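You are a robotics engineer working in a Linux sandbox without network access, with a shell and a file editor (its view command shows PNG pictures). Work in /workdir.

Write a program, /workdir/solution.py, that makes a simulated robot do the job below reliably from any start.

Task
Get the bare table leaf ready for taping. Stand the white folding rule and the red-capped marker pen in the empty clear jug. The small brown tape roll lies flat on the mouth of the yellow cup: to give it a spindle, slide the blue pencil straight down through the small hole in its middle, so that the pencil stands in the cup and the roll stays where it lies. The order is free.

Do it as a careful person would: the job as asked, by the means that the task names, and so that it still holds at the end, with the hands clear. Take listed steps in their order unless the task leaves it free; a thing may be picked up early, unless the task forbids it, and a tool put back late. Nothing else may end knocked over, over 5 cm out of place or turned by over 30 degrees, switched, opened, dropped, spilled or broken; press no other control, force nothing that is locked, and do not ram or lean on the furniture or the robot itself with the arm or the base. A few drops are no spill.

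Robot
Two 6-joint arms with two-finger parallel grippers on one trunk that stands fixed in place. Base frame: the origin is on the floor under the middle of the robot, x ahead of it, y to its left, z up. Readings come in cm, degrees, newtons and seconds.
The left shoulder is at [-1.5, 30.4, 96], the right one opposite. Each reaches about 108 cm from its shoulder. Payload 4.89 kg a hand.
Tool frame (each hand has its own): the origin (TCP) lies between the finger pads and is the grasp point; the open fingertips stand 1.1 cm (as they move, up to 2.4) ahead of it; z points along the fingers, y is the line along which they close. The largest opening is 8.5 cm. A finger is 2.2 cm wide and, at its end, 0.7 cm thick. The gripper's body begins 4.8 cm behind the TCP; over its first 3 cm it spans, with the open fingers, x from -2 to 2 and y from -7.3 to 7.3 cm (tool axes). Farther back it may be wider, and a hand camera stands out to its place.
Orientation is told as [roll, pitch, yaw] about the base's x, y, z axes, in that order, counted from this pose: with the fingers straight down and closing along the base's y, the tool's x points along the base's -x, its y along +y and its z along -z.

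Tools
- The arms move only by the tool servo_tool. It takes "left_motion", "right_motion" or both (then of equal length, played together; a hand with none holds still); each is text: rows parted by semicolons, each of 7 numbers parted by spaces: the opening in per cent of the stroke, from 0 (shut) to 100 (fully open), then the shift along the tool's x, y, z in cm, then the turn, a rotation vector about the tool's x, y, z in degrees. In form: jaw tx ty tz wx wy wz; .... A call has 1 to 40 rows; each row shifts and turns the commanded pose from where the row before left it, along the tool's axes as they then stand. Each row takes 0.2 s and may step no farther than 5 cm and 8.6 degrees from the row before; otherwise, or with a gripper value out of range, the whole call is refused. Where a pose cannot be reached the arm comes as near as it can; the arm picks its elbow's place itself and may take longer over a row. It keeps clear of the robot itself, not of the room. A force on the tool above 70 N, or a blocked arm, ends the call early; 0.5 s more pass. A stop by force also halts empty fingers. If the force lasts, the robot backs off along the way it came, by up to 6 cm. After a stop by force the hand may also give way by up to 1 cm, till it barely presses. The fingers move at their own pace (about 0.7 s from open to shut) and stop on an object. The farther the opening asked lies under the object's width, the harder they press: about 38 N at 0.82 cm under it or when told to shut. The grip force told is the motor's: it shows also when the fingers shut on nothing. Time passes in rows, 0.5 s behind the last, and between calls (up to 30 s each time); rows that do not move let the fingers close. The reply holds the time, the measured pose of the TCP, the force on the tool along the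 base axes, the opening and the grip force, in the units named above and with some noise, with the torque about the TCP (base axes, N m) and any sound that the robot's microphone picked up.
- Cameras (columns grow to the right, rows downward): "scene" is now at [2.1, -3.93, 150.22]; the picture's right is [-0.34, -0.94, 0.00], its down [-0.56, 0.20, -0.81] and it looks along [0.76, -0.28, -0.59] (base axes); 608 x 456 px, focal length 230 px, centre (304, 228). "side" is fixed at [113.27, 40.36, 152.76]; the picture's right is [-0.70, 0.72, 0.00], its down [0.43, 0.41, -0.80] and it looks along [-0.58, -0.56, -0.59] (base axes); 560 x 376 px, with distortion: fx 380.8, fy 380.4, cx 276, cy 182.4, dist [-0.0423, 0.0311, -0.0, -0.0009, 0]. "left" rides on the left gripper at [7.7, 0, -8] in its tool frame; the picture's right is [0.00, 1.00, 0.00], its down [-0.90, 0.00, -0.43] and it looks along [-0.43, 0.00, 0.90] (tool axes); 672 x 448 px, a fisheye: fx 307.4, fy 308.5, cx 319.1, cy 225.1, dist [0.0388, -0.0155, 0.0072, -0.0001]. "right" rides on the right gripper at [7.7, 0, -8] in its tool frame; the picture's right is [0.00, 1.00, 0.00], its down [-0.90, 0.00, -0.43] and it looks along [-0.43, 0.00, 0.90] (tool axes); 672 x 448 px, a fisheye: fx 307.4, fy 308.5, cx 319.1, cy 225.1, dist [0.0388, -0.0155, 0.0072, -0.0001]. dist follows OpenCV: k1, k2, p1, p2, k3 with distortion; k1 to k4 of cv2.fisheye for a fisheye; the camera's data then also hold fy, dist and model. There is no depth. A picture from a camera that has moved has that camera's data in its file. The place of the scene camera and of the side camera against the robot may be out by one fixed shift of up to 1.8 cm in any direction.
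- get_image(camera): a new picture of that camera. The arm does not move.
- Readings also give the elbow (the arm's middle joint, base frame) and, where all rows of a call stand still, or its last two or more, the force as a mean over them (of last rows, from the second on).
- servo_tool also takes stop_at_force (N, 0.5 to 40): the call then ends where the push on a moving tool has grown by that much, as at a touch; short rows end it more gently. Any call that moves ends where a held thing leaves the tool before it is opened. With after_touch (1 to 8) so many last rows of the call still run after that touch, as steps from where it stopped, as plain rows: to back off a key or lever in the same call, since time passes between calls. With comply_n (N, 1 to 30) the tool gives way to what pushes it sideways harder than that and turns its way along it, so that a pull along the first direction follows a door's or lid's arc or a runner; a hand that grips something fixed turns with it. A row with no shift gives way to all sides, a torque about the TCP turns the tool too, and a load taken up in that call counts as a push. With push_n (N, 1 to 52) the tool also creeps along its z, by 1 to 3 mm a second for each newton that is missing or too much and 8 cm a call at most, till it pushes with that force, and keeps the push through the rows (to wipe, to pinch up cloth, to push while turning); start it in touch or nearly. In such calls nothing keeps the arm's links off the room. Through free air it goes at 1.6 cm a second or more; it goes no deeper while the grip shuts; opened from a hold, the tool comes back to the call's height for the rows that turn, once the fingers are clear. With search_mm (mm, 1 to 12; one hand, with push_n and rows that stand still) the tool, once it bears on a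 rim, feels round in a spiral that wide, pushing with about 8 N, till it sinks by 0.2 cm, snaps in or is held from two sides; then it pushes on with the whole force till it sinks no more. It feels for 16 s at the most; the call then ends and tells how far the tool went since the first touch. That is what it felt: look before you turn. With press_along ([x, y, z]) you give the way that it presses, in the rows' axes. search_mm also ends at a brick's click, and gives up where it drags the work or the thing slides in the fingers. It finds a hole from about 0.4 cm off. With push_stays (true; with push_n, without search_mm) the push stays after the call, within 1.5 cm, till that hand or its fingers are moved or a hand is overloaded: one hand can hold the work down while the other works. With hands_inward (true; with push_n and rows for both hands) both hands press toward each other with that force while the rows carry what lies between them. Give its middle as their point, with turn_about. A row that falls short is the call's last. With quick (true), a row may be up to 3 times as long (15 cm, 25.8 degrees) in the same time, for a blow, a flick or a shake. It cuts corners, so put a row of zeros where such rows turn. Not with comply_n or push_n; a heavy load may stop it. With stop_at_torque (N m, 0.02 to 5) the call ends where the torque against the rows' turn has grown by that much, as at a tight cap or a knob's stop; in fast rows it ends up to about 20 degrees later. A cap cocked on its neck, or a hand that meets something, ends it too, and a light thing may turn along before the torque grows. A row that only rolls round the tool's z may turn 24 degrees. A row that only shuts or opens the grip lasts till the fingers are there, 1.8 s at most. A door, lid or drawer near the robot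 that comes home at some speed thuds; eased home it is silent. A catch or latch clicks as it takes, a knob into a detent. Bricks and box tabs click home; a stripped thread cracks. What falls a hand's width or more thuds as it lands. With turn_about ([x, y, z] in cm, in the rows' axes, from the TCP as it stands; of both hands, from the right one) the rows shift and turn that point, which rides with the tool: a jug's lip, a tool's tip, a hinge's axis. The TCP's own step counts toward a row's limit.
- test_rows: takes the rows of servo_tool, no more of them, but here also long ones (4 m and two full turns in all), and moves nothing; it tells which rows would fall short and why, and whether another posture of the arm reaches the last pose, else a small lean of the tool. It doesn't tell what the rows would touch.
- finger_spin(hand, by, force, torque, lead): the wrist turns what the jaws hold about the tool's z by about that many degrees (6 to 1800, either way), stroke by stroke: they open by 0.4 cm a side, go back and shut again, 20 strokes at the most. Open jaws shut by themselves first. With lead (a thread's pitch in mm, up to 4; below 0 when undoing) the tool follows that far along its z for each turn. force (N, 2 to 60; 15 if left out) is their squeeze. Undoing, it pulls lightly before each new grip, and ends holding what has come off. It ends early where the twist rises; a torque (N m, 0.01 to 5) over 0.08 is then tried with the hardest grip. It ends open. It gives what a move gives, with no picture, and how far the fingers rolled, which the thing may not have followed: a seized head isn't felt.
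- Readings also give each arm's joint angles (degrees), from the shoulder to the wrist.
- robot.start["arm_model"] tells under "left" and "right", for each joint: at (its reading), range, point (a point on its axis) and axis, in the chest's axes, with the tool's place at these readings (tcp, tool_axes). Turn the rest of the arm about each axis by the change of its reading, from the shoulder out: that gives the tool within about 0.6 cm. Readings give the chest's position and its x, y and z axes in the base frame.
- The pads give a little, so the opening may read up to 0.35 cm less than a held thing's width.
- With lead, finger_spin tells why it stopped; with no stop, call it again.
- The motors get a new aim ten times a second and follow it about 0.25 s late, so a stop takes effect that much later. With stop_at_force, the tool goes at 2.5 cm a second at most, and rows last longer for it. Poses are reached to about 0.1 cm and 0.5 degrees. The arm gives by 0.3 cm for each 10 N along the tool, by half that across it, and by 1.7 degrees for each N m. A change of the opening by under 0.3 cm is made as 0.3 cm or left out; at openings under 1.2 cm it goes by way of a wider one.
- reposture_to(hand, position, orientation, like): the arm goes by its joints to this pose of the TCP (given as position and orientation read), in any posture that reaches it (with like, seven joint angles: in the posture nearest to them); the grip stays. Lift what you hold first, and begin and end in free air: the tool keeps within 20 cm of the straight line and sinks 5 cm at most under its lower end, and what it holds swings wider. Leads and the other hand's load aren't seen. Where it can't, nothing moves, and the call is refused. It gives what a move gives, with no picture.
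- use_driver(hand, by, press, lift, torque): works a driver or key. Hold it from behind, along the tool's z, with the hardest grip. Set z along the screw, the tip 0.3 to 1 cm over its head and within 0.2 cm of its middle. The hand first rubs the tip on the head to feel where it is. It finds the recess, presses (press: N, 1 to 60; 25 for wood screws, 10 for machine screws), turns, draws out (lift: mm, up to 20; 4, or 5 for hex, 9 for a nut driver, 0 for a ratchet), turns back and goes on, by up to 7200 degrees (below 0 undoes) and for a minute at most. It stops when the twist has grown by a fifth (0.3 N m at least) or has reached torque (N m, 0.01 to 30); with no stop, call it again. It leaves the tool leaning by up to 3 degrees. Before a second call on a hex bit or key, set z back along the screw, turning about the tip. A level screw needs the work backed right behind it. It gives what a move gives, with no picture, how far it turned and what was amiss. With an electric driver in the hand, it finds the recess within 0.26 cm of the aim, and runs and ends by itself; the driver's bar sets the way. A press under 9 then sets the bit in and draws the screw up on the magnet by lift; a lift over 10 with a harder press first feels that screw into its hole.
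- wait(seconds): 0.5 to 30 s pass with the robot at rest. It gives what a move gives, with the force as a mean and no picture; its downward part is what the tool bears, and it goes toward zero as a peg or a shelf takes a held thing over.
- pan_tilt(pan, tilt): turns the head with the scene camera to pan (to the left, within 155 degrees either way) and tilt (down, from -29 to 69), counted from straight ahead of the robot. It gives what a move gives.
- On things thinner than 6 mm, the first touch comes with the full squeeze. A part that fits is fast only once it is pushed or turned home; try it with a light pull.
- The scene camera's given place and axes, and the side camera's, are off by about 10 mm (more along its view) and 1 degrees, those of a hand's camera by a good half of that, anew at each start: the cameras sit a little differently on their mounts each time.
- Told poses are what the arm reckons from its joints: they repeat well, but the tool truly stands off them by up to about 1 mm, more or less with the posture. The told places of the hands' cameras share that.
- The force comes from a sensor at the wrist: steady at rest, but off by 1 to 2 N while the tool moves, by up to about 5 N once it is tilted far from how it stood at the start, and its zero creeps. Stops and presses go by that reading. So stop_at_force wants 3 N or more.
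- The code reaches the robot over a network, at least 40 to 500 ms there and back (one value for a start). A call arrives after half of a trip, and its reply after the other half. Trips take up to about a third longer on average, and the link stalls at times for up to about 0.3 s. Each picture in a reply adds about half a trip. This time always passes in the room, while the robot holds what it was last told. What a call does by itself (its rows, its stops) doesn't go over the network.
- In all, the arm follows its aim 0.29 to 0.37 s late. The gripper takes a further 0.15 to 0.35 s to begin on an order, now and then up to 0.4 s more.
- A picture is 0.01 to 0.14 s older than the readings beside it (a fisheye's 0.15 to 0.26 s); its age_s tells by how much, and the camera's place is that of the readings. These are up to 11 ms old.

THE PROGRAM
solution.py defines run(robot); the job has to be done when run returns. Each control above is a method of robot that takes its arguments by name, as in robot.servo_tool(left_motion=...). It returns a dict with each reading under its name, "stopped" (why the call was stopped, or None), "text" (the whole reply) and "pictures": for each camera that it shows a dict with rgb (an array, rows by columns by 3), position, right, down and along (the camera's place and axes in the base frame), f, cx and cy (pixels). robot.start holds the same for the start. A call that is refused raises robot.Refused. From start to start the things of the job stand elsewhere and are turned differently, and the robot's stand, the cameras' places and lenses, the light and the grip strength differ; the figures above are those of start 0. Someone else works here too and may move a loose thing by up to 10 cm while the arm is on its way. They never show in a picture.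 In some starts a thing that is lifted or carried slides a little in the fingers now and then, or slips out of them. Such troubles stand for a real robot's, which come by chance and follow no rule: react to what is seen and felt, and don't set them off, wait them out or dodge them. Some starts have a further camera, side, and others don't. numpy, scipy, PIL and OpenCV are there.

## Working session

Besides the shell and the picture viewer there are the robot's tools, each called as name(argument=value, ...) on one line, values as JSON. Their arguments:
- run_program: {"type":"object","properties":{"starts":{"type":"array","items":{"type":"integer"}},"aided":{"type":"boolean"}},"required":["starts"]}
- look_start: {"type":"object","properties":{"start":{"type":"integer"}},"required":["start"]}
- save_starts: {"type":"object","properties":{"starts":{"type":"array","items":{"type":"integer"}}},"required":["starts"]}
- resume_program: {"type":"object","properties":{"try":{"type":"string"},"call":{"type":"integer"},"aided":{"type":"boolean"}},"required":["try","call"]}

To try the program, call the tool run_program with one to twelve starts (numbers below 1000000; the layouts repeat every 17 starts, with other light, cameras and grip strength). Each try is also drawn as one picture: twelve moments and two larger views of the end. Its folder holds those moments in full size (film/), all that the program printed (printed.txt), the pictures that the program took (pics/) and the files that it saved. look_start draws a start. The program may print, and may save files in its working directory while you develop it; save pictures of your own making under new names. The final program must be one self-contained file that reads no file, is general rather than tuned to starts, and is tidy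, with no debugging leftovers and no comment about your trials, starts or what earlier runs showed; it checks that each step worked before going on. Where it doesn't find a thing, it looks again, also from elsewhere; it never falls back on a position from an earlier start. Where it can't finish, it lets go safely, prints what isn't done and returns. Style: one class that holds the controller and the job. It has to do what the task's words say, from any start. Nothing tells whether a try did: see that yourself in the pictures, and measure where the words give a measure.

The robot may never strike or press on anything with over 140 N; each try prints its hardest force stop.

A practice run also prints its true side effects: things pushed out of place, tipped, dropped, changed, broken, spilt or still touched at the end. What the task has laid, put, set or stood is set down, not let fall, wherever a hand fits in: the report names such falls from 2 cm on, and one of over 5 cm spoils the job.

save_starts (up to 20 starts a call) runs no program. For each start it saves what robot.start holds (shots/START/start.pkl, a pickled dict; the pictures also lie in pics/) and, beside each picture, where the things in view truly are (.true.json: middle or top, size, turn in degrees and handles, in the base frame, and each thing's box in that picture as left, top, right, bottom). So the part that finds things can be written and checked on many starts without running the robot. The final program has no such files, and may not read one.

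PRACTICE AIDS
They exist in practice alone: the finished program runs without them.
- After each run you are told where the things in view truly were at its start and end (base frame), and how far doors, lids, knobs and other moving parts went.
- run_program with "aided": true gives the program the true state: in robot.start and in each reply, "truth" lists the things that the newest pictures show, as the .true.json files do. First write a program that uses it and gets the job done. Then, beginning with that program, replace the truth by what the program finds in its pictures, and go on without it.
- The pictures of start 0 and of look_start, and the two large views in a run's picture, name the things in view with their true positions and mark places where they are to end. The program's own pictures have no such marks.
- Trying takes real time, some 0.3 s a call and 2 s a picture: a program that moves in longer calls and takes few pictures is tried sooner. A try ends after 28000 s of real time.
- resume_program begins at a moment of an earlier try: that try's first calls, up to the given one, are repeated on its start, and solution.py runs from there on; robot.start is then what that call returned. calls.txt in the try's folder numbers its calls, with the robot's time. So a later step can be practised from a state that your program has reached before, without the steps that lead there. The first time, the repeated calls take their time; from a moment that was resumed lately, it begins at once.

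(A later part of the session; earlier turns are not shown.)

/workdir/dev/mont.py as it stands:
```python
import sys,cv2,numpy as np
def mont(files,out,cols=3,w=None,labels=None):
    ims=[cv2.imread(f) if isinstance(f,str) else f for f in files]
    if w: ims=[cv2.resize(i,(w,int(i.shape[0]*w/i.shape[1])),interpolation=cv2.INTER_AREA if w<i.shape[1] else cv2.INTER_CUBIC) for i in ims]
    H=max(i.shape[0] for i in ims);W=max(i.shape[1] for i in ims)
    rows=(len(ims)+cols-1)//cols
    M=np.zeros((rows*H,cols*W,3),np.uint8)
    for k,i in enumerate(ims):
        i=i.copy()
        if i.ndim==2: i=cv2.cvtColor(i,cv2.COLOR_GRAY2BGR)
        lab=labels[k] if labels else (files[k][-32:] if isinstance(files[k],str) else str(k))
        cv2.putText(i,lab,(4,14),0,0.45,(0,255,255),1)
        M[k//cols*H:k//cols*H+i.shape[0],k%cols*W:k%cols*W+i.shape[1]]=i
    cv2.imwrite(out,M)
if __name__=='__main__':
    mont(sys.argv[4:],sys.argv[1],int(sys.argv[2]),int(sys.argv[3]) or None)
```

```bash
cd /workdir; wc -l src/*.py; cat dev/build.sh; cat dev/off.py | head -40; cat /tmp/push.py
```

```text
   59 src/a_head.py
   77 src/b2_cam.py
  152 src/b3_outline.py
   99 src/b_geom.py
   20 src/c0_class.py
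   81 src/c_motion.py
  144 src/d_route.py
   91 src/e_calib.py
  202 src/f_find.py
  166 src/g_plan.py
  317 src/h_handle.py
    4 src/z_run.py
 1412 total
cd /workdir/dev; python3 -c "import off" && if [ "$1" = final ]; then cp /tmp/core.py ../solution.py; else cat /tmp/core.py tail.py > ../solution.py; fi
import glob,pickle,sys,time,json,os
import numpy as np
sys.path.insert(0,'/workdir/dev')
from mont import mont
def source():
    f=sorted(glob.glob('/workdir/src/*.py'),key=lambda p:os.path.basename(p).replace('b_','b1_'))
    head=[p for p in f if os.path.basename(p)[0] in 'ab']; tail=[p for p in f if os.path.basename(p)[0]=='z']
    body=[p for p in f if p not in head+tail]
    s=''.join(open(p).read() for p in head)
    if not any('class LeafJob' in open(p).read() for p in head+body): s+='\n\nclass LeafJob:\n'
    return s+''.join(open(p).read() for p in body+tail)
open('/tmp/core.py','w').write(source()); sys.path.insert(0,'/tmp')
from core import *
np.set_printoptions(precision=2,suppress=True,linewidth=200)
NAMES={'marker':'marker pen','rule':'folding rule','pencil':'pencil','jug':'measuring jug','cup':'wetting cup'}
def setstate(j,h,p,R,opening=8.53):
    j.state=dict(j.state)
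    j.state[h+'_position']=p; j.state[h+'_orientation']=Rotation.from_matrix(R@FINGERS_DOWN).as_euler('xyz',degrees=True)
    j.state[h+'_joint angles']=np.insert(j.inverse(h,p,R),2,0); j.state[h+'_gripper_width']=opening
def blank(s):
    st=pickle.load(open(f'/workdir/shots/{s%17}/start.pkl','rb')); j=LeafJob(SimpleNamespace(start=st))
    j.robot=SimpleNamespace(start=st); j.state=st; j.arms={h:j.read_arm(h) for h in SIDE}
    j.jaws={h:STROKE for h in SIDE}; j.things={}; j.top=82.0; j.mounts={h:np.zeros(6) for h in SIDE}
    for h in SIDE: setstate(j,h,j.home(h),FINGERS_DOWN)
    return j
def truth(s):
    T={}
    for f in glob.glob(f'/workdir/shots/{s%17}/pics/*.true.json'):
        for t in json.load(open(f))['things']: T[t['name']]=t
    out={}
    for k,n in NAMES.items():
        t=T[n]; at=np.array(t['centre'],float); d=heading(np.float64(t['yaw']))
        if k=='jug': out[k]=SimpleNamespace(at=np.append((at-1.45*d)[:2],82),handle=t['yaw'])
        elif k=='cup': out[k]=SimpleNamespace(at=np.append(at[:2],82))
        else: out[k]=SimpleNamespace(at=at,along=d)
    return out
def views_of(j,s,tags):
    log=pickle.load(open(glob.glob(f'/workdir/runs/00[56]_start{s+17}/log.pkl')[0],'rb')); out=[]
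    for e in log:
        if e['tag'] in tags and e['cam'] in SIDE:
    def choose_push(self, name):
        """A short push with shut fingers that swings one end of a rod out into the open: hand, axes, start and end."""
        rod, shape, pushes = self.things[name], RODS[name], []
        tilt, yaw = np.array([(tilt, yaw) for tilt in (0, 20, 35, 50) for yaw in range(0, 360, 30)], float).T
        axes = turn(Z, yaw) @ turn(Y, -tilt) @ FINGERS_DOWN
        corner = fingertip(0) * axes[..., 2] - PAD_HALF_WIDTH * axes[..., 0] * (tilt > 0)[:, None]
        for end, side, far in product((-1, 1), (-1, 1), (4.0, 7.0)):
            arm, way = end * rod.along, side * np.cross(Z, rod.along)
            pivot, lever = rod.at - 0.3 * shape.length * arm, 0.8 * shape.length - 2.5
            swung = unit(lever * arm + np.linspace(0.3, 1, 4)[:, None] * far * way)
            middles = pivot + 0.3 * shape.length * swung
            balls = rod_balls(name, self.lying(name, np.column_stack([middles[:, :2], bearing(swung)])))
            gaps = self.thing_gaps(balls, (name,))
            gain = gaps[-1].mean() - self.thing_gaps(rod_balls(name, rod), (name,)).mean() + 0.7 * (rod.at - middles[-1])[0]
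            if gaps.min() < -0.3 or gain < 0:
                continue
            touch = (pivot + lever * arm) * (X + Y) + (self.top + 0.25) * Z - self.thickness(name, rod) / 2 * way
            path = touch + np.array([(-2.5, HOVER), (-2.5, HOVER / 2), (-2.5, 0), (far / 2 - 1, 0), (far - 1, 0), (far - 1, HOVER)]) @ [way, Z]
            for hand in SIDE:
                marks = self.rate(hand, path - corner[:, None], axes, 0.0, 0.3, 2.0, without=(name,))
                pushes += [(marks[k] + 0.3 * gain, hand, axes[k], path - corner[k]) for k in np.flatnonzero(marks > 0)]
        for _, hand, axes, path in sorted(pushes, key=lambda push: -push[0])[:12]:
            ends = self.inverse(hand, np.array([self.home(hand), path[0]]), np.array([FINGERS_DOWN, axes]))
            if self.route(hand, *ends, 0.0, parked=True):
                return hand, axes, path
        return None
```

```bash
cd /workdir; cat src/a_head.py src/b_geom.py src/b2_cam.py src/b3_outline.py src/c0_class.py
```

```text
"""Stand the marker and the folding rule in the jug, and slide the pencil through the tape roll.

Lengths are in cm and angles in degrees, in the base frame unless a comment says otherwise.
"""
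from itertools import product
from types import SimpleNamespace

import cv2
import numpy as np
from scipy.optimize import least_squares
from scipy.spatial.transform import Rotation, Slerp

X, Y, Z = np.eye(3)
FINGERS_DOWN = np.diag([-1.0, 1.0, -1.0])
SIDE = {"left": -1.0, "right": 1.0}
OTHER = {"left": "right", "right": "left"}
STROKE = 8.5
PAD_HALF_WIDTH = 1.1
JAW_PLAY = 2.6                               # by which the jaws stand wider than what they go for
HOVER = 7.5                                  # height of the last look above a grasp
LIFT = 4.0                                   # by which a rod is raised to lay it elsewhere
CLEAR = 21.0                                 # height at which a thing passes over all the others
BACK_OFF = 7.0                               # way back along the fingers after letting go
ROLL_GAP = 0.3                               # left between the fingers and the tape roll
PRINT_STEP = 0.05                            # at which the rule's print is sampled
NEIGHBOURS = 5.0                             # by which furniture beside the table may be higher
HANDY = 62.0                                 # how far ahead the hands work best
TABLE_AREA = (35.0, 110.0, -85.0, 85.0)      # x and y range within reach that is searched
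ATTEMPTS = 10                                # for each rod, in each of two rounds
ROUND_YAWS = (-75, 0, 75, -130, 130)         # of a hand that looks down on a place
SURVEY = (((64, 46, 118), (0, 0, 0)), ((66, 40, 112), (0, 0, -85)), ((68, 24, 112), (25, 0, 0)),
          ((64, 12, 118), (0, 0, 0)), ((64, 22, 112), (0, 0, 85)), ((54, 30, 112), (0, -25, 0)))    # of the left hand

# Colours, as the log of red, green and blue over those of the table's wood.
WOOD, WHITE, RED, BLUE, PINK, METAL, CEDAR, YELLOW, CORE = np.array([
    (0, 0, 0), (0.33, 0.5, 0.75), (0.18, -0.45, -0.25), (-0.72, -0.23, 0.42), (0.24, 0.1, 0.3), (0.07, 0.2, 0.36),
    (0.2, 0.14, 0.1), (0.3, 0.2, -0.7), (-1.0, -0.5, -0.5)])
GLASS, GLASS_EDGE = np.array([(-8, 0, 8), (-10, -2, 6)])      # weights that tell the jug's tint
SHARP, SOFT = (1.2, 3.0), (2.0, 4.0)                          # pixels to either side of a clear or a faint edge

# The things, as measured. Heights count from the table top. A rod's bands have these colours between these
# marks, which count from its middle toward its head: the marker's cap or the pencil's point. It is gripped
# overhang from an end, with the pads' lowest corner hover above the table and the fingers leaning by a tilt.
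RODS = {
    "pencil": SimpleNamespace(length=17.4, width=0.75, height=0.75, round=True,
                              marks=(-8.7, -7.7, -6.3, 7.3), colours=(PINK, METAL, BLUE), shaded=2,
                              overhang=1.2, hover=0.08, tilts=(54, 50, 46)),
    "marker": SimpleNamespace(length=13.6, width=1.8, height=1.8, round=True,
                              marks=(-6.8, -6.05, 2.0, 6.8), colours=(RED, WHITE, RED), shaded=0,
                              overhang=1.7, hover=0.2, tilts=(50, 45, 54, 40)),
    "rule": SimpleNamespace(length=23.5, width=1.7, height=3.4, round=False,
                            marks=(-11.75, 11.75), colours=(WHITE,), shaded=0,
                            overhang=4.0, hover=0.4, tilts=(50, 54, 45, 40)),
}
VESSEL = {"pencil": "cup", "marker": "jug", "rule": "jug"}
LEAST_MATCH = {"pencil": 0.4, "marker": 0.4, "rule": 0.6, "jug": 0.17, "cup": 0.3, "held": 0.3, "print": 0.45}
JUG = SimpleNamespace(foot=5.0, rim=6.0, height=14.5, floor=0.35, wall=0.3, spout=1.2, handle=9.4)
CUP = SimpleNamespace(foot=3.0, radius=3.4, floor=0.4)
ROLL = SimpleNamespace(radius=4.9, bottom=16.5, top=18.1, core=1.1, hole=0.9)


def unit(v):
    v = np.asarray(v, float)
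    return v / (np.linalg.norm(v, axis=-1, keepdims=True) + 1e-12)


def dot(a, b):
    return np.sum(a * b, axis=-1)


def heading(degrees):
    """Level unit vectors at these bearings."""
    a = np.radians(degrees)
    return np.stack([np.cos(a), np.sin(a), np.zeros_like(a)], -1)


def bearing(v):
    return np.degrees(np.arctan2(v[..., 1], v[..., 0]))


def turn(axis, degrees):
    return Rotation.from_rotvec(unit(axis) * np.asarray(degrees)[..., None], degrees=True).as_matrix()


def tool_axes(roll, pitch, yaw):
    return Rotation.from_euler("xyz", [roll, pitch, yaw], degrees=True).as_matrix() @ FINGERS_DOWN


def fingertip(opening):
    """How far the fingertips stand ahead of the TCP; they swing forward as they shut."""
    return np.sqrt(5.7 ** 2 - (opening / 2 - 0.5) ** 2) - 3.25


def balls_along(a, b, radius, count):
    """A row of balls (x, y, z, radius) from a to b."""
    t = np.linspace(0, 1, count)[:, None]
    centres = np.asarray(a)[..., None, :] * (1 - t) + np.asarray(b)[..., None, :] * t
    return np.concatenate([centres, np.full(centres.shape[:-1] + (1,), radius)], -1)


def hand_balls(opening):
    """The gripper as balls in the tool frame; the first twelve are the pads."""
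    tip, half = fingertip(opening), opening / 2
    quarter = [(0.7, half + 0.4, tip - 0.4, 0.45), (0.7, half + 0.4, tip - 1.5, 0.45),
               (0.5, half + 0.6, tip - 2.9, 0.7), (1.0, half + 1.0, tip - 4.9, 1.05),
               (1.0, half + 2.2, tip - 5.1, 1.05), (1.0, half / 2 + 3.8, tip - 7.2, 1.1),
               (1.0, 5.4, tip - 9.2, 1.2), (0.0, 1.6, -6.8, 2.1)]
    balls = [(i * x, j * y, z, r) for x, y, z, r in quarter for i in (-1, 1) for j in (-1, 1)]
    balls += [(-5.0, y, z, 1.4) for y in (-1.0, 1.0) for z in (-9.2, -11.2)]
    balls += [(0, 0, -11.5, 4.0), (0, 0, -15.0, 4.2), (8.2, 0, -9.8, 2.3), (5.3, 0, -11.3, 1.1)]
    return np.array(balls)


def rod_balls(name, rod):
    """A rod as balls; one that is higher than wide takes two rows."""
    shape = RODS[name]
    radius = shape.width / 2 * (1.0 if shape.round else 1.12)
    half, up = rod.along * (shape.length - shape.width) / 2, np.cross(rod.along, rod.across)
    rows = [rod.at] if shape.round else [rod.at + k * up * (shape.height - shape.width) / 2 for k in (-1, 1)]
    return np.concatenate([balls_along(middle - half, middle + half, radius, 15) for middle in rows], -2)


def rod_pose(at, along, across):
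    """A rod's middle, the way to its head and the way of its width."""
    return SimpleNamespace(at=at, along=along, across=across)


def in_tool(rod, position, axes):
    return rod_pose((rod.at - position) @ axes, rod.along @ axes, rod.across @ axes)


def in_base(rod, position, axes):
    return rod_pose(position + rod.at @ axes.T, rod.along @ axes.T, rod.across @ axes.T)


def slid(rod, p):
    """A held rod after it has moved by p: along itself, across and round between the pads, then out of their plane."""
    pads, normal = np.array([0, 0, 1.2]), np.cross(Y, rod.along)
    turned = Rotation.from_rotvec(p[..., 2:3] * Y + p[..., 4:] * normal, degrees=True)
    at = turned.apply(rod.at - pads + p[..., :1] * rod.along + p[..., 1:2] * normal) + pads + p[..., 3:4] * Y
    return rod_pose(at, turned.apply(rod.along), turned.apply(rod.across))


def placed(balls, position, axes):
    """Balls of the tool frame, carried to these poses."""
    centres = np.einsum("...ab,nb->...na", axes, balls[:, :3]) + position[..., None, :]
    return np.concatenate([centres, np.broadcast_to(balls[:, 3:], centres.shape[:-1] + (1,))], -1)


def ball_gaps(balls, others):
    """For each ball, its gap to the nearest of the others."""
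    a, b = balls[..., :3].astype(np.float32), others[:, :3].astype(np.float32)
    squared = dot(a, a)[..., None] + dot(b, b) - 2 * a @ b.T
    return (np.sqrt(np.maximum(squared, 0)) - others[:, 3].astype(np.float32)).min(-1) - balls[..., 3]


class Setback(Exception):
    """A step did not come out as planned; the job looks again and retries."""


def camera_frame(view, mount=None):
    """Place and axes of a picture's camera: as told, then corrected by the mount's shift and turn."""
    mount = view.mount if mount is None else mount
    return (view.told_at + view.told_axes @ mount[:3],
            view.told_axes @ Rotation.from_rotvec(mount[3:], degrees=True).as_matrix())


def lens_gain(view, angle):
    k, a2 = view.dist, angle * angle
    return 1 + a2 * (k[0] + a2 * (k[1] + a2 * (k[2] + a2 * k[3])))


def project(view, points):
    """Pixels (column, row) at which a hand camera shows these points."""
    origin, axes = camera_frame(view)
    v = (points - origin) @ axes
    off_axis = np.hypot(v[..., 0], v[..., 1]) + 1e-9
    angle = np.minimum(np.arctan2(off_axis, v[..., 2]), 1.5)
    return view.centre + view.focal * v[..., :2] * (angle * lens_gain(view, angle) / off_axis)[..., None]


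def lens_rays(view, pixels):
    """Lines of sight of these pixels, in the camera's axes."""
    flat = (pixels - view.centre) / view.focal
    angle = drawn = np.linalg.norm(flat, axis=-1, keepdims=True) + 1e-12
    for _ in range(6):
        angle = drawn / lens_gain(view, angle)
    return np.concatenate([flat / drawn * np.sin(angle), np.cos(angle)], -1)


def sample(view, pixels):
    """Log colours that a picture shows at these pixels (shape kept), and whether each is in free sight."""
    flat = pixels.reshape(-1, 2).astype(np.float32)
    flat = np.concatenate([flat, np.zeros((-len(flat) % 1024, 2), np.float32)]).reshape(-1, 1024, 2)
    count, shape = pixels.size // 2, pixels.shape[:-1]
    colours = cv2.remap(view.colours, flat, None, cv2.INTER_LINEAR, borderMode=cv2.BORDER_REPLICATE)
    free = cv2.remap(view.free, flat, None, cv2.INTER_NEAREST)
    return colours.reshape(-1, 3)[:count].reshape(*shape, 3), free.ravel()[:count].reshape(shape) > 0


def typical(view, points):
    """The median log colour that a picture shows at a row of points."""
    return np.median(sample(view, project(view, points))[0], 0)


def hide(view, balls, margin):
    """Mask the part of a picture that these balls cover."""
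    origin, axes = camera_frame(view)
    away = np.linalg.norm(balls[:, :3] - origin, axis=1)
    limit = np.sqrt(np.maximum(1 - ((balls[:, 3] + margin) / away) ** 2, 0))
    hidden = np.any(view.rays @ (unit(balls[:, :3] - origin) @ axes).T > limit, -1).astype(np.uint8)
    hidden = cv2.morphologyEx(hidden, cv2.MORPH_CLOSE, np.ones((7, 7), np.uint8))
    view.free &= cv2.resize(1 - hidden, view.free.shape[::-1], interpolation=cv2.INTER_NEAREST)


def grid(x0, x1, y0, y1, step, z):
    """Points of a level plane: rows go along x, columns along y."""
    x, y = np.meshgrid(np.arange(x0, x1, step), np.arange(y0, y1, step), indexing="ij")
    return np.stack([x, y, np.full_like(x, z)], -1)


def blur(image, sigma):
    return cv2.GaussianBlur(image, (0, 0), sigma)


def peak_offset(scores, i, j):
    """Sub-cell offset of a peak in a 2-D score, or None where the peak is no sharp one."""
    if not (0 < i < scores.shape[0] - 1 and 0 < j < scores.shape[1] - 1):
        return None
    s = scores[i - 1:i + 2, j - 1:j + 2].astype(float)
    mixed = (s[2, 2] + s[0, 0] - s[2, 0] - s[0, 2]) / 4
    curve = np.array([[s[2, 1] + s[0, 1] - 2 * s[1, 1], mixed], [mixed, s[1, 2] + s[1, 0] - 2 * s[1, 1]]])
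    if np.linalg.eigvalsh(curve)[1] > -0.02:
        return None
    return -np.linalg.solve(curve, [(s[2, 1] - s[0, 1]) / 2, (s[1, 2] - s[1, 0]) / 2])


def telling(step):
    """Weights on log colours that answer 1.5 to this step in colour, and little to light and shade."""
    weights = step - 0.7 * np.mean(step, -1, keepdims=True)
    return 1.5 * weights / dot(weights, step)[..., None]


def edge_match(view, points, inward, colours, counts=1.0, reaches=SHARP):
    """For the points of outlines (..., point, 3): how clearly a picture steps in colour there, and whether it shows them.

    inward leads to the side that the colour weights favour.
    """
    pixels = project(view, points)
    normal = unit(project(view, points + 0.01 * inward) - pixels)
    shades, free = sample(view, pixels + np.multiply.outer([reaches, np.negative(reaches)], normal))
    seen = free.all((0, 1)) * counts
    return np.stack([np.tanh(dot(shades[0] - shades[1], colours)).mean(0) * seen, seen])


def across_sight(view, points, tangents, toward):
    """Unit vectors square to the line of sight and to an outline, on the side that toward gives."""
    normal = unit(np.cross(tangents, points - camera_frame(view)[0]))
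    return normal * np.sign(dot(normal, toward))[..., None]


def rod_match(view, name, rod, held=False):
    """edge_match of a rod's two sides and of the ends of its bands, for any number of poses."""
    shape = RODS[name]
    middle, along, across = (v[..., None, :] for v in (rod.at, rod.along, rod.across))
    sight = middle - camera_frame(view)[0]
    side = unit(np.cross(along, sight))
    facing = np.cross(along, side)

    def outermost(way):
        if shape.round:
            return way * shape.width / 2
        return sum(v * size / 2 * np.sign(dot(way, v))[..., None]
                   for v, size in ((across, shape.width), (np.cross(along, across), shape.height)))

    marks, colours = np.array(shape.marks), np.array([WOOD, *shape.colours, WOOD])
    if held:                                 # the pencil's tail then lies in the fingers' shade
        marks, colours = marks[shape.shaded:], colours[shape.shaded:]
    stations = np.arange(marks[0] + 0.4, marks[-1] - 0.2, 0.7)
    side_colours, ring_colours = telling(colours[np.searchsorted(marks, stations)]), telling(np.diff(colours, axis=0))
    stations, rings = middle + stations[:, None] * along, middle + marks[:, None] * along
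    forward = across_sight(view, rings, side, along)
    end_in_sight = (np.abs(marks) > shape.length / 2 - 0.1) & (dot(facing, forward) * marks < 0)
    rings = rings + np.where(end_in_sight, -1, 1)[..., None] * facing * dot(facing, outermost(facing))[..., None]
    closer = facing * shape.width / 2 / np.abs(dot(sight, facing))[..., None]
    sideways = np.broadcast_to(side, stations.shape)
    points = [stations + outermost(closer + side), stations + outermost(closer - side)]
    points += [rings + share * shape.width * side for share in (-0.2, 0, 0.2)]
    return edge_match(view, np.concatenate(points, -2), np.concatenate([-sideways, sideways] + [forward] * 3, -2),
                      np.concatenate([side_colours] * 2 + [ring_colours] * 3),
                      np.repeat([1.0, 3.0 if held else 1.0], [2 * len(side_colours), 3 * len(marks)]))


def rule_print(view, rod, beyond):
    """A strip of the print on the nearer half of a held rule, going so far beyond that half at both ends."""
    shape, way = RODS["rule"], rod.along * np.sign(dot(rod.at, rod.along))
    face = rod.at + np.cross(Y, way) * (shape.height if abs(rod.across[1]) > 0.7 else shape.width) / 2
    stations = np.arange(-10.0 - beyond, 3.0 + beyond, PRINT_STEP)[:, None, None]
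    position, axes = view.tool
    points = position + (face + stations * way + np.linspace(-0.6, 0.6, 9)[:, None] * Y) @ axes.T
    shades = sample(view, project(view, points))[0].mean(-1)
    return cv2.blur(shades, (1, 3)) - cv2.blur(shades, (1, 21))


def flank_match(view, foot, radii, heights, colour):
    """edge_match of the two flanks of an upright round body that has these radii at these heights."""
    away = (camera_frame(view)[0] - foot)[..., None, :]
    slope = (radii[-1] - radii[0]) / (heights[-1] - heights[0])
    share = (radii[0] + slope * (away[..., 2] - heights[0])) / np.hypot(away[..., 0], away[..., 1])
    spread = np.degrees(np.arccos(np.minimum(share, 1)))
    parts = []
    for out in (heading(bearing(away) + spread), heading(bearing(away) - spread)):
        points = foot[..., None, :] + radii[:, None] * out + heights[:, None] * Z
        parts.append(edge_match(view, points, across_sight(view, points, Z + slope * out, -out), colour, share < 1, SOFT))
    return np.concatenate(parts, -1)


def jug_match(view, foot, handle=None):
    """edge_match of the clear jug, with its spout and handle if their bearing is given."""
    bearings, rise = np.arange(0, 360, 10.0), np.linspace(0.1, 0.8, 14)
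    parts = [flank_match(view, foot, JUG.foot + (JUG.rim - JUG.foot) * rise, JUG.height * rise, GLASS_EDGE)]
    out, foot = heading(bearings), foot[..., None, :]
    wall = (JUG.rim - JUG.foot) * out + JUG.height * Z
    base = foot + JUG.foot * out
    rim = base + wall
    if handle is not None:
        handle = np.asarray(handle)[..., None]
        rim = rim + out * JUG.spout * np.exp(-(((bearings - handle) % 360 - 180) / 22) ** 2)[..., None]
        reach, height = np.array([(r, 13.2) for r in (6.6, 7.4, 8.2, 9)] + [(JUG.handle, z) for z in range(4, 13, 2)]).T
        spine = foot + reach[:, None] * heading(handle) + height[:, None] * Z
        for side in (heading(handle + 90), heading(handle - 90)):
            normal = across_sight(view, spine, np.where(height[:, None] > 13, heading(handle), Z), side)
            points = spine + normal * (0.5 + 0.8 * dot(normal, side)[..., None])
            parts.append(edge_match(view, points, -normal, GLASS_EDGE, reaches=SOFT))
    for circle, way in ((base, 1), (rim, -1)):
        inward = across_sight(view, circle, np.cross(Z, out), -out)
        outermost = way * dot(inward, wall)[..., None] > 0
        parts.append(edge_match(view, circle, inward, np.where(outermost, GLASS_EDGE, GLASS), reaches=SOFT))
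    return np.concatenate(parts, -1)


def core_match(view, middle):
    """edge_match of the dark core of the tape roll."""
    out = heading(np.arange(0, 360, 12.0))
    return edge_match(view, middle[..., None, :] + ROLL.core * out, -out, telling(CORE))


def cup_match(view, foot):
    """edge_match of the yellow cup's flanks and of the roll's core above it."""
    rise = np.linspace(0.05, 0.35, 5)
    flanks = flank_match(view, foot, CUP.foot + (CUP.radius - CUP.foot) * rise, ROLL.bottom * rise, telling(YELLOW))
    below_roll = unit(camera_frame(view)[0] - foot)[..., 2:] > 0.92
    return np.concatenate([flanks * ~below_roll, core_match(view, foot + ROLL.top * Z)], -1)


def quality(match, views, parameters):
    """How well one set of parameters matches the views: 1 at best, None where too little of the outline shows.

    The weakest stretches of the outline count for half, so that a match in part does not pass.
    """
    score, seen = sum(match(view, np.array([parameters], float)) for view in views)[:, 0]
    shares = score[seen > 0] / seen[seen > 0]
    if len(shares) < 20:
        return None
    stretches = np.convolve(shares, np.ones(6) / 6, "valid")
    return (shares.mean() + np.sort(stretches)[:len(stretches) // 4].mean()) / 2


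def best_fit(match, views, start, spread, tries=100, cost=lambda tried: 0):
    """The parameters near start that match the views best for their cost, and the quality of that match."""
    random = np.random.default_rng(0)
    best, scatter = np.asarray(start, float), np.diag(np.square(spread))
    for _ in range(3 + 2 * len(best)):
        tried = np.vstack([best, random.multivariate_normal(best, scatter, tries)])
        elite = tried[np.argsort(cost(tried) - sum(match(view, tried)[0].sum(-1) for view in views))[:tries // 10]]
        best, scatter = elite[0], 0.25 * scatter + 0.6 * (elite - elite[0]).T @ (elite - elite[0]) / len(elite)
    return best, quality(match, views, best) or 0.0


def peaks(scores, count, apart):
    """Cells of the highest scores of a map, at least so many cells apart."""
    scores, found = scores.astype(np.float32), []
    for _ in range(count):
        i, j = np.unravel_index(scores.argmax(), scores.shape)
        found.append((i, j))
        cv2.circle(scores, (int(j), int(i)), int(apart), -1e9, -1)
    return found


class LeafJob:
    """Controls the two arms, and does the job with them."""

    def __init__(self, robot):
        self.robot, self.state = robot, robot.start
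        self.arms = {hand: self.read_arm(hand) for hand in SIDE}
        self.jaws = {hand: STROKE for hand in SIDE}
        self.mounts = {hand: np.zeros(6) for hand in SIDE}
        self.top = 82.0                      # the table's height, until it is measured
        self.surface = None                  # spots of the table's top, once they are measured
        self.ends = TABLE_AREA[2:]           # the range of y in which there is no other furniture
        self.surveys = 0
        self.things = {}                     # where each thing was last seen
        self.hints = {}                      # where to look first for each thing that is missing
        self.held = None                     # the hand that holds a rod, the rod's name and its pose in the tool frame
        self.chosen = None                   # the grip that was chosen last
        self.failed = []                     # the grips that have led to a setback
        self.done = set()
```

```bash
cd /workdir; cat src/c_motion.py src/d_route.py src/e_calib.py
```

```text
    # ------------------------------------------------------------------ arms

    def read_arm(self, hand):
        """Link lengths and joint limits of one arm, from the robot's own model."""
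        model = self.robot.start["arm_model"][hand]
        chest = np.array(self.robot.start["chest position"])
        point, axis = np.array(model["point"]) + chest, np.array(model["axis"])
        across = lambda v: np.linalg.norm(np.cross(v, axis[1]))
        wrist = point[5] + axis[5] * dot(point[6] - point[5], axis[5])
        limits = np.delete(np.array(model["range"], float), 2, 0) + [2.5, -2.5]
        limits[2, 0] = 20.0                  # short of a stretched elbow
        limits[4] = [18.0, 162.0]            # short of a wrist whose axes line up
        return SimpleNamespace(
            base=point[0], upper=across(point[3] - point[1]), fore=across(point[4] - point[3]),
            offset=dot(point[5] - point[0], axis[1]), neck=np.linalg.norm(wrist - point[5]),
            tool=np.linalg.norm(model["tcp"] + chest - wrist), limits=limits)

    def forward(self, hand, joints):
        """TCP, tool axes and the balls of the arm's links at these joint angles."""
        arm, s = self.arms[hand], SIDE[hand]
        q = np.moveaxis(np.radians(joints), -1, 0)[..., None]
        ahead = np.cos(q[0]) * X + s * np.sin(q[0]) * Y
        across = np.cross(Z, ahead)
        elbow = arm.base + arm.upper * (np.sin(q[1]) * ahead + np.cos(q[1]) * Z)
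        knuckle = elbow + arm.fore * (np.sin(q[1] + q[2]) * ahead + np.cos(q[1] + q[2]) * Z)
        pitch = q[1] + q[2] - q[3]
        neck = np.cos(pitch) * ahead - np.sin(pitch) * Z
        out = arm.offset * across
        wrist = knuckle + out + arm.neck * neck
        z = np.sin(q[4]) * np.cross(across, neck) + s * np.cos(q[4]) * across
        x = -np.cos(q[5]) * neck - s * np.sin(q[5]) * np.cross(z, neck)
        links = np.concatenate([
            balls_along((arm.base + elbow) / 2 + out, elbow + out, 7.0, 3),
            balls_along(elbow, knuckle, 5.8, 8),
            balls_along(knuckle - 0.15 * out, knuckle + 0.5 * out, 5.4, 2),
            balls_along(knuckle + out - 2 * neck, wrist - 3 * neck, 5.4, 3),
            balls_along(wrist - 2.5 * z, wrist + 5 * z, 5.2, 3)], -2)
        return wrist + arm.tool * z, np.stack([x, np.cross(z, x), z], -1), links

    def inverse(self, hand, position, axes):
        """Joint angles (elbow up) for these poses; NaN where the arm cannot take one."""
        arm, s = self.arms[hand], SIDE[hand]
        x, z = axes[..., 0], axes[..., 2]
        wrist = position - arm.tool * z - arm.base
        with np.errstate(invalid="ignore"):
            swing = bearing(wrist) - np.degrees(np.arcsin(arm.offset / np.hypot(wrist[..., 0], wrist[..., 1])))
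            ahead = heading(swing)
            across = np.cross(Z, ahead)
            neck = unit(np.cross(z, across))
            knuckle = wrist - arm.neck * neck
            far, high = dot(knuckle, ahead), knuckle[..., 2]
            bend = np.arccos((far ** 2 + high ** 2 - arm.upper ** 2 - arm.fore ** 2) / (2 * arm.upper * arm.fore))
            lift = np.arctan2(far, high) - np.arctan2(arm.fore * np.sin(bend), arm.upper + arm.fore * np.cos(bend))
            pitch = np.arctan2(-neck[..., 2], dot(neck, ahead))
            joints = np.degrees(np.stack([
                s * np.radians(swing), lift, bend, lift + bend - pitch, np.arccos(s * dot(z, across)),
                np.arctan2(-s * dot(x, np.cross(z, neck)), -dot(x, neck))], -1))
            allowed = np.all((joints >= arm.limits[:, 0]) & (joints <= arm.limits[:, 1]), -1)
        return np.where(allowed[..., None], joints, np.nan)

    def pose(self, hand):
        return np.array(self.state[hand + "_position"]), tool_axes(*self.state[hand + "_orientation"])

    def joints(self, hand):
        return np.delete(np.array(self.state[hand + "_joint angles"], float), 2)

    def opening(self, hand):
        return self.state[hand + "_gripper_width"]

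    def carries(self, hand):
        return self.held is not None and self.held.hand == hand

    def load(self, hand):
        """The balls of what a hand holds, in its tool frame."""
        return rod_balls(self.held.name, self.held.rod) if self.carries(hand) else None

    def body(self, hand, joints, opening):
        """All balls of a hand and its arm."""
        position, axes, links = self.forward(hand, joints)
        return np.concatenate([placed(hand_balls(opening), position, axes), links], -2)

    # ------------------------------------------------------------------ keeping clear

    def thing_gaps(self, balls, without=()):
        """For each ball, its gap to the nearest thing on the table or to the furniture beyond the table's ends."""
        height = balls[..., 2] - self.top
        inside = np.minimum(balls[..., 1] - self.ends[0], self.ends[1] - balls[..., 1])
        gap = np.hypot(np.maximum(inside, 0), np.maximum(height - NEIGHBOURS, 0)) - balls[..., 3]
        for name, thing in self.things.items():
            if name in without:
                continue
            out = np.hypot(balls[..., 0] - thing.at[0], balls[..., 1] - thing.at[1])
            if name == "cup":
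                side = np.hypot(np.maximum(out - CUP.radius, 0), np.maximum(height - ROLL.bottom, 0))
                roll = np.hypot(np.maximum(out - ROLL.radius, 0), height - np.clip(height, ROLL.bottom, ROLL.top))
                gap = np.minimum(gap, np.minimum(side, roll) - balls[..., 3])
            elif name == "jug":
                level = np.clip(height, 0, JUG.height)
                wall = JUG.foot + (JUG.rim - JUG.foot) * level / JUG.height - JUG.wall / 2
                gap = np.minimum(gap, np.hypot(out - wall, height - level) - JUG.wall / 2 - balls[..., 3])
                gap = np.minimum(gap, ball_gaps(balls, self.handle_balls(thing)))
            else:
                gap = np.minimum(gap, ball_gaps(balls, rod_balls(name, thing)))
        return gap

    @staticmethod
    def handle_balls(jug):
        """The jug's handle and spout."""
        out, sides = heading(jug.handle), 0.6 * heading(jug.handle + np.array([-90, 90]))
        bend = jug.at + sides + JUG.handle * out + 12.5 * Z
        rows = [balls_along(bend, bend - 9 * Z, 1.0, 7), balls_along(bend + 0.8 * Z, bend + 0.8 * Z - 2.4 * out, 1.0, 3)]
        return np.vstack([*np.concatenate(rows, 1), [*jug.at + (JUG.height - 0.8) * Z - (JUG.rim + 0.6) * out, 0.8]])

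    def room(self, hand, joints, opening, load=None, without=(), at_table=False, parked=False):
        """The least gap that the arm and its load leave at each of these postures; -99 where there is none.

        With at_table, the pads and the load are allowed down to the table, and the rest 1 cm nearer to it.
        With parked, the other arm is taken to be at home.
        """
        valid = ~np.isnan(joints).any(-1)
        least = np.full(valid.shape, -99.0)
        if valid.any():
            position, axes, links = self.forward(hand, joints[valid])
            balls = np.concatenate([placed(hand_balls(opening), position, axes), links], -2)
            table = (balls[..., 2] - balls[..., 3] - self.top)[:, 12 if at_table else 0:].min(-1) + at_table
            if load is not None:
                carried = placed(load, position, axes)
                balls = np.concatenate([balls, carried], -2)
                if not at_table:
                    table = np.minimum(table, (carried[..., 2] - carried[..., 3] - self.top).min(-1))
            arm = ball_gaps(balls, self.other_arm(hand, parked)).min(-1) - 2.5
            least[valid] = np.minimum(np.minimum(table, arm), self.thing_gaps(balls, without).min(-1))
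        return least

    def route(self, hand, start, goal, opening, **options):
        """A clear way between two postures, as low and direct as may be: TCP positions and axes, or None."""
        ends, inward = np.array([start, goal]), np.array([48.0, -46.0 * SIDE[hand]])
        (a, b), _, _ = self.forward(hand, ends)
        at_ends = self.room(hand, ends, opening, **options).min() - 0.2
        if at_ends < -1.0:
            return None
        ways = [((a + b) / 2, (a + b) / 2, 0.5)]
        for lift in (0, 4, 8, 13, 19, 26):
            for pull in (0, 0.2, 0.45):
                c, d = (np.append(p[:2] + pull * (inward - p[:2]), max(a[2], b[2]) + lift) for p in (a, b))
                ways.append((c, d, 0.2))
        t, best, best_room = np.linspace(0, 1, 61), None, min(0.9, at_ends)
        for c, d, part in ways:
            position = np.stack([np.interp(t, [0, part - 1e-6, 1 - part, 1], column) for column in zip(a, c, d, b)], -1)
            for first, last in ((0, 1), (0.2, 0.8), (0.1, 0.45), (0.55, 0.9)):
                share = np.clip((t - first) / (last - first), 0, 1)[:, None]
                axes = self.forward(hand, start + share * (goal - start))[1]
                joints = self.inverse(hand, position[1:], axes[1:])
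                if np.all(np.abs(np.diff(np.vstack([start, joints]), axis=0)) < 25):
                    room = self.room(hand, joints, opening, **options).min()
                    if room >= min(2.5, at_ends):
                        return position, axes
                    if room > best_room + 0.1:
                        best, best_room = (position, axes), room
        return best

    def way_to(self, hand, goal):
        """route from where the arm is to a posture."""
        opening = max(self.opening(hand), self.jaws[hand])
        return self.route(hand, self.joints(hand), goal, opening, load=self.load(hand))

    @staticmethod
    def home(hand):
        return np.array([40.0, -60.0 * SIDE[hand], 122.0])

    # ------------------------------------------------------------------ moving

    def servo(self, hand, rows, **options):
        text = "; ".join(" ".join(f"{v:.4f}" for v in [100 * self.jaws[hand] / STROKE, *row]) for row in rows)
        self.state = self.robot.servo_tool(**{hand + "_motion": text}, **options)
        return self.state["stopped"]

    def follow(self, hand, positions, axes, pace=3.5, **options):
        """Run through these poses at pace cm (or twice as many degrees) a row; tells why it stopped, if it did."""
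        here, facing = self.pose(hand)
        positions = np.vstack([here, positions])
        turns = Rotation.from_matrix(np.concatenate([facing[None], np.reshape(axes, (-1, 3, 3))]))
        steps = np.maximum(np.linalg.norm(np.diff(positions, axis=0), axis=1),
                           np.degrees((turns[:-1].inv() * turns[1:]).magnitude()) / 2)
        gone = np.concatenate([[0], np.cumsum(steps + 1e-6)])
        count = int(np.ceil(gone[-1] / pace))
        marks = np.cumsum(np.concatenate([[0, 0.4], np.ones(count), [0.4]]) if count > 2 else [0] + [1] * count)
        marks = np.minimum(marks / marks[-1] * gone[-1], gone[-1])[1:]
        aims = zip(np.stack([np.interp(marks, gone, positions[:, k]) for k in range(3)], -1),
                   Slerp(gone, turns)(marks).as_matrix())
        aims = list(aims)
        for first in range(0, len(aims), 40):
            here, facing = self.pose(hand)
            rows = []
            for position, new in aims[first:first + 40]:
                rows.append([*facing.T @ (position - here), *Rotation.from_matrix(facing.T @ new).as_rotvec(degrees=True)])
                here, facing = position, new
            stopped = self.servo(hand, rows, **options)
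            if stopped:
                return stopped
            if np.linalg.norm(self.pose(hand)[0] - here) > 1.0:
                return "fell short"
        return None

    def glide(self, hand, position, axes, pace=2.0):
        """Go straight to a pose."""
        stopped = self.follow(hand, position, axes, pace)
        if stopped:
            raise Setback(f"the {hand} hand stopped: {stopped}")

    def travel(self, hand, position, axes):
        """Go to a pose by a clear way."""
        here, facing = self.pose(hand)
        if np.linalg.norm(position - here) < 1.2 and np.trace(facing.T @ axes) > 2.98:
            return self.glide(hand, position, axes)
        way = self.way_to(hand, self.inverse(hand, position, axes))
        if way is None:
            raise Setback(f"no clear way for the {hand} hand")
        self.glide(hand, np.vstack([way[0][1:-1], position]), np.concatenate([way[1][1:-1], axes[None]]),
                   2.5 if self.carries(hand) else 3.5)

    def set_jaws(self, hand, opening):
        self.jaws[hand] = opening
        self.servo(hand, np.zeros((6, 6)))

    # ------------------------------------------------------------------ pictures and calibration

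    def look(self, hand):
        """A new picture of a hand's camera, with the parts that the robot itself hides masked."""
        self.state = self.robot.wait(seconds=0.5)
        picture = self.robot.get_image(camera=hand)["pictures"][hand]
        u, _, vt = np.linalg.svd(np.column_stack([picture["right"], picture["down"], picture["along"]]))
        view = SimpleNamespace(
            hand=hand, told_at=np.array(picture["position"], float), told_axes=u @ vt, mount=self.mounts[hand],
            centre=np.array([picture["cx"], picture["cy"]]), focal=np.array([picture["f"], picture["fy"]]),
            dist=picture["dist"], colours=np.log(picture["rgb"].astype(np.float32) + 12), tool=self.pose(hand))
        rows, columns = view.colours.shape[:2]
        view.rays = lens_rays(view, np.stack(np.meshgrid(np.arange(0.5, columns, 2), np.arange(0.5, rows, 2)), -1))
        view.free = cv2.resize(np.uint8(view.rays[..., 2] > np.cos(np.radians(61))), (columns, rows))
        if self.carries(hand):
            self.check_hold(view)
            hide(view, placed(self.load(hand), *view.tool), 0.15)
        hide(view, placed(hand_balls(self.opening(hand))[:32], *view.tool), 0.25 if view.mount.any() else 0.7)
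        hide(view, self.other_arm(hand), 0.8)
        return view

    def other_arm(self, hand, parked=False):
        other = OTHER[hand]
        joints = self.inverse(other, self.home(other), FINGERS_DOWN) if parked else self.joints(other)
        return self.body(other, joints, self.opening(other))

    def match_grain(self, views):
        """Lines of sight (spot, view, 3; zero where unseen) of spots on the table that several views show."""
        step, half, reach = 0.2, 12, 10
        plane = grid(*TABLE_AREA, step, self.top)
        grains, frees = [], []
        for view in views:
            colours, free = sample(view, project(view, plane))
            down = plane - camera_frame(view)[0]
            free &= np.hypot(down[..., 0], down[..., 1]) < -1.5 * down[..., 2]
            grains.append(blur(colours.mean(-1), 1) - blur(colours.mean(-1), 5))
            frees.append(cv2.erode(free.astype(np.uint8), np.ones((2 * (half + reach) + 1,) * 2, np.uint8), borderValue=0))
        spots, unused, span = [], np.ones_like(frees[0]), half + reach
        for first, grain in enumerate(grains):
            corners = cv2.goodFeaturesToTrack(grain, 150, 0.0005, 14, mask=frees[first] * unused, blockSize=13)
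            for j, i in [] if corners is None else corners[:, 0].astype(int):
                patch = grain[i - half:i + half + 1, j - half:j + half + 1]
                rays = np.zeros((len(views), 3))
                for k, view in enumerate(views):
                    if frees[k][i, j]:
                        window = grains[k][i - span:i + span + 1, j - span:j + span + 1]
                        scores = cv2.matchTemplate(window, patch, cv2.TM_CCOEFF_NORMED)
                        best = np.unravel_index(scores.argmax(), scores.shape)
                        offset = peak_offset(scores, *best) if scores.max() > 0.75 else None
                        if offset is not None:
                            point = plane[i, j] + np.append((best + offset - reach) * step, 0)
                            rays[k] = lens_rays(view, project(view, point))
                if np.count_nonzero(rays[:, 2]) >= 3:
                    spots.append(rays)
                    cv2.circle(unused, (int(j), int(i)), 12, 0, -1)
        return np.array(spots).reshape(-1, len(views), 3)

    def calibrate(self, views):
        """Find how the hand cameras truly sit, and the table's height, from the grain seen in these views."""
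        rays = self.match_grain(views)
        seen = rays[..., 2] > 0
        if min(seen[:, [view.hand == hand for view in views]].any(1).sum() for hand in SIDE) < 30:
            return False

        def meet(mounts):
            frames = [camera_frame(view, mounts[:6] if view.hand == "left" else mounts[6:]) for view in views]
            origins, axes = (np.array(part) for part in zip(*frames))
            sight = np.einsum("vab,svb->sva", axes, rays)
            across = (np.eye(3) - sight[..., :, None] * sight[..., None, :]) * seen[..., None, None]
            points = np.linalg.solve(across.sum(1), np.einsum("svab,vb->sa", across, origins)[..., None])[..., 0]
            return points, np.einsum("svab,svb->sva", across, unit(points[:, None] - origins)) * views[0].focal[0]

        fit = least_squares(lambda mounts: np.append(meet(mounts)[1][seen], 0.3 * mounts),
                            np.append(self.mounts["left"], self.mounts["right"]), loss="cauchy", f_scale=0.4)
        points, misses = meet(fit.x)
        points = points[np.linalg.norm(misses, axis=-1).max(1) < 1.0]
        heights = points[:, 2]
        if len(heights) < 60:
            return False
        self.mounts["left"][:], self.mounts["right"][:] = fit.x[:6], fit.x[6:]
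        self.top = np.median(heights[heights < np.percentile(heights, 70)])
        self.surface = points[np.abs(heights - self.top) < 0.25]
        self.ends = np.percentile(self.surface[:, 1], (1, 99)) + (-11, 11)
        return True

    def on_table(self, points):
        """Whether the table's top has been seen on all four sides of these points."""
        away = (self.surface - points[..., None, :]) * (X + Y)
        near = dot(away, away) < 9 ** 2
        return np.all([np.any(near & (away @ way > 1.0), -1) for way in (X, Y, -X, -Y)], 0)
```

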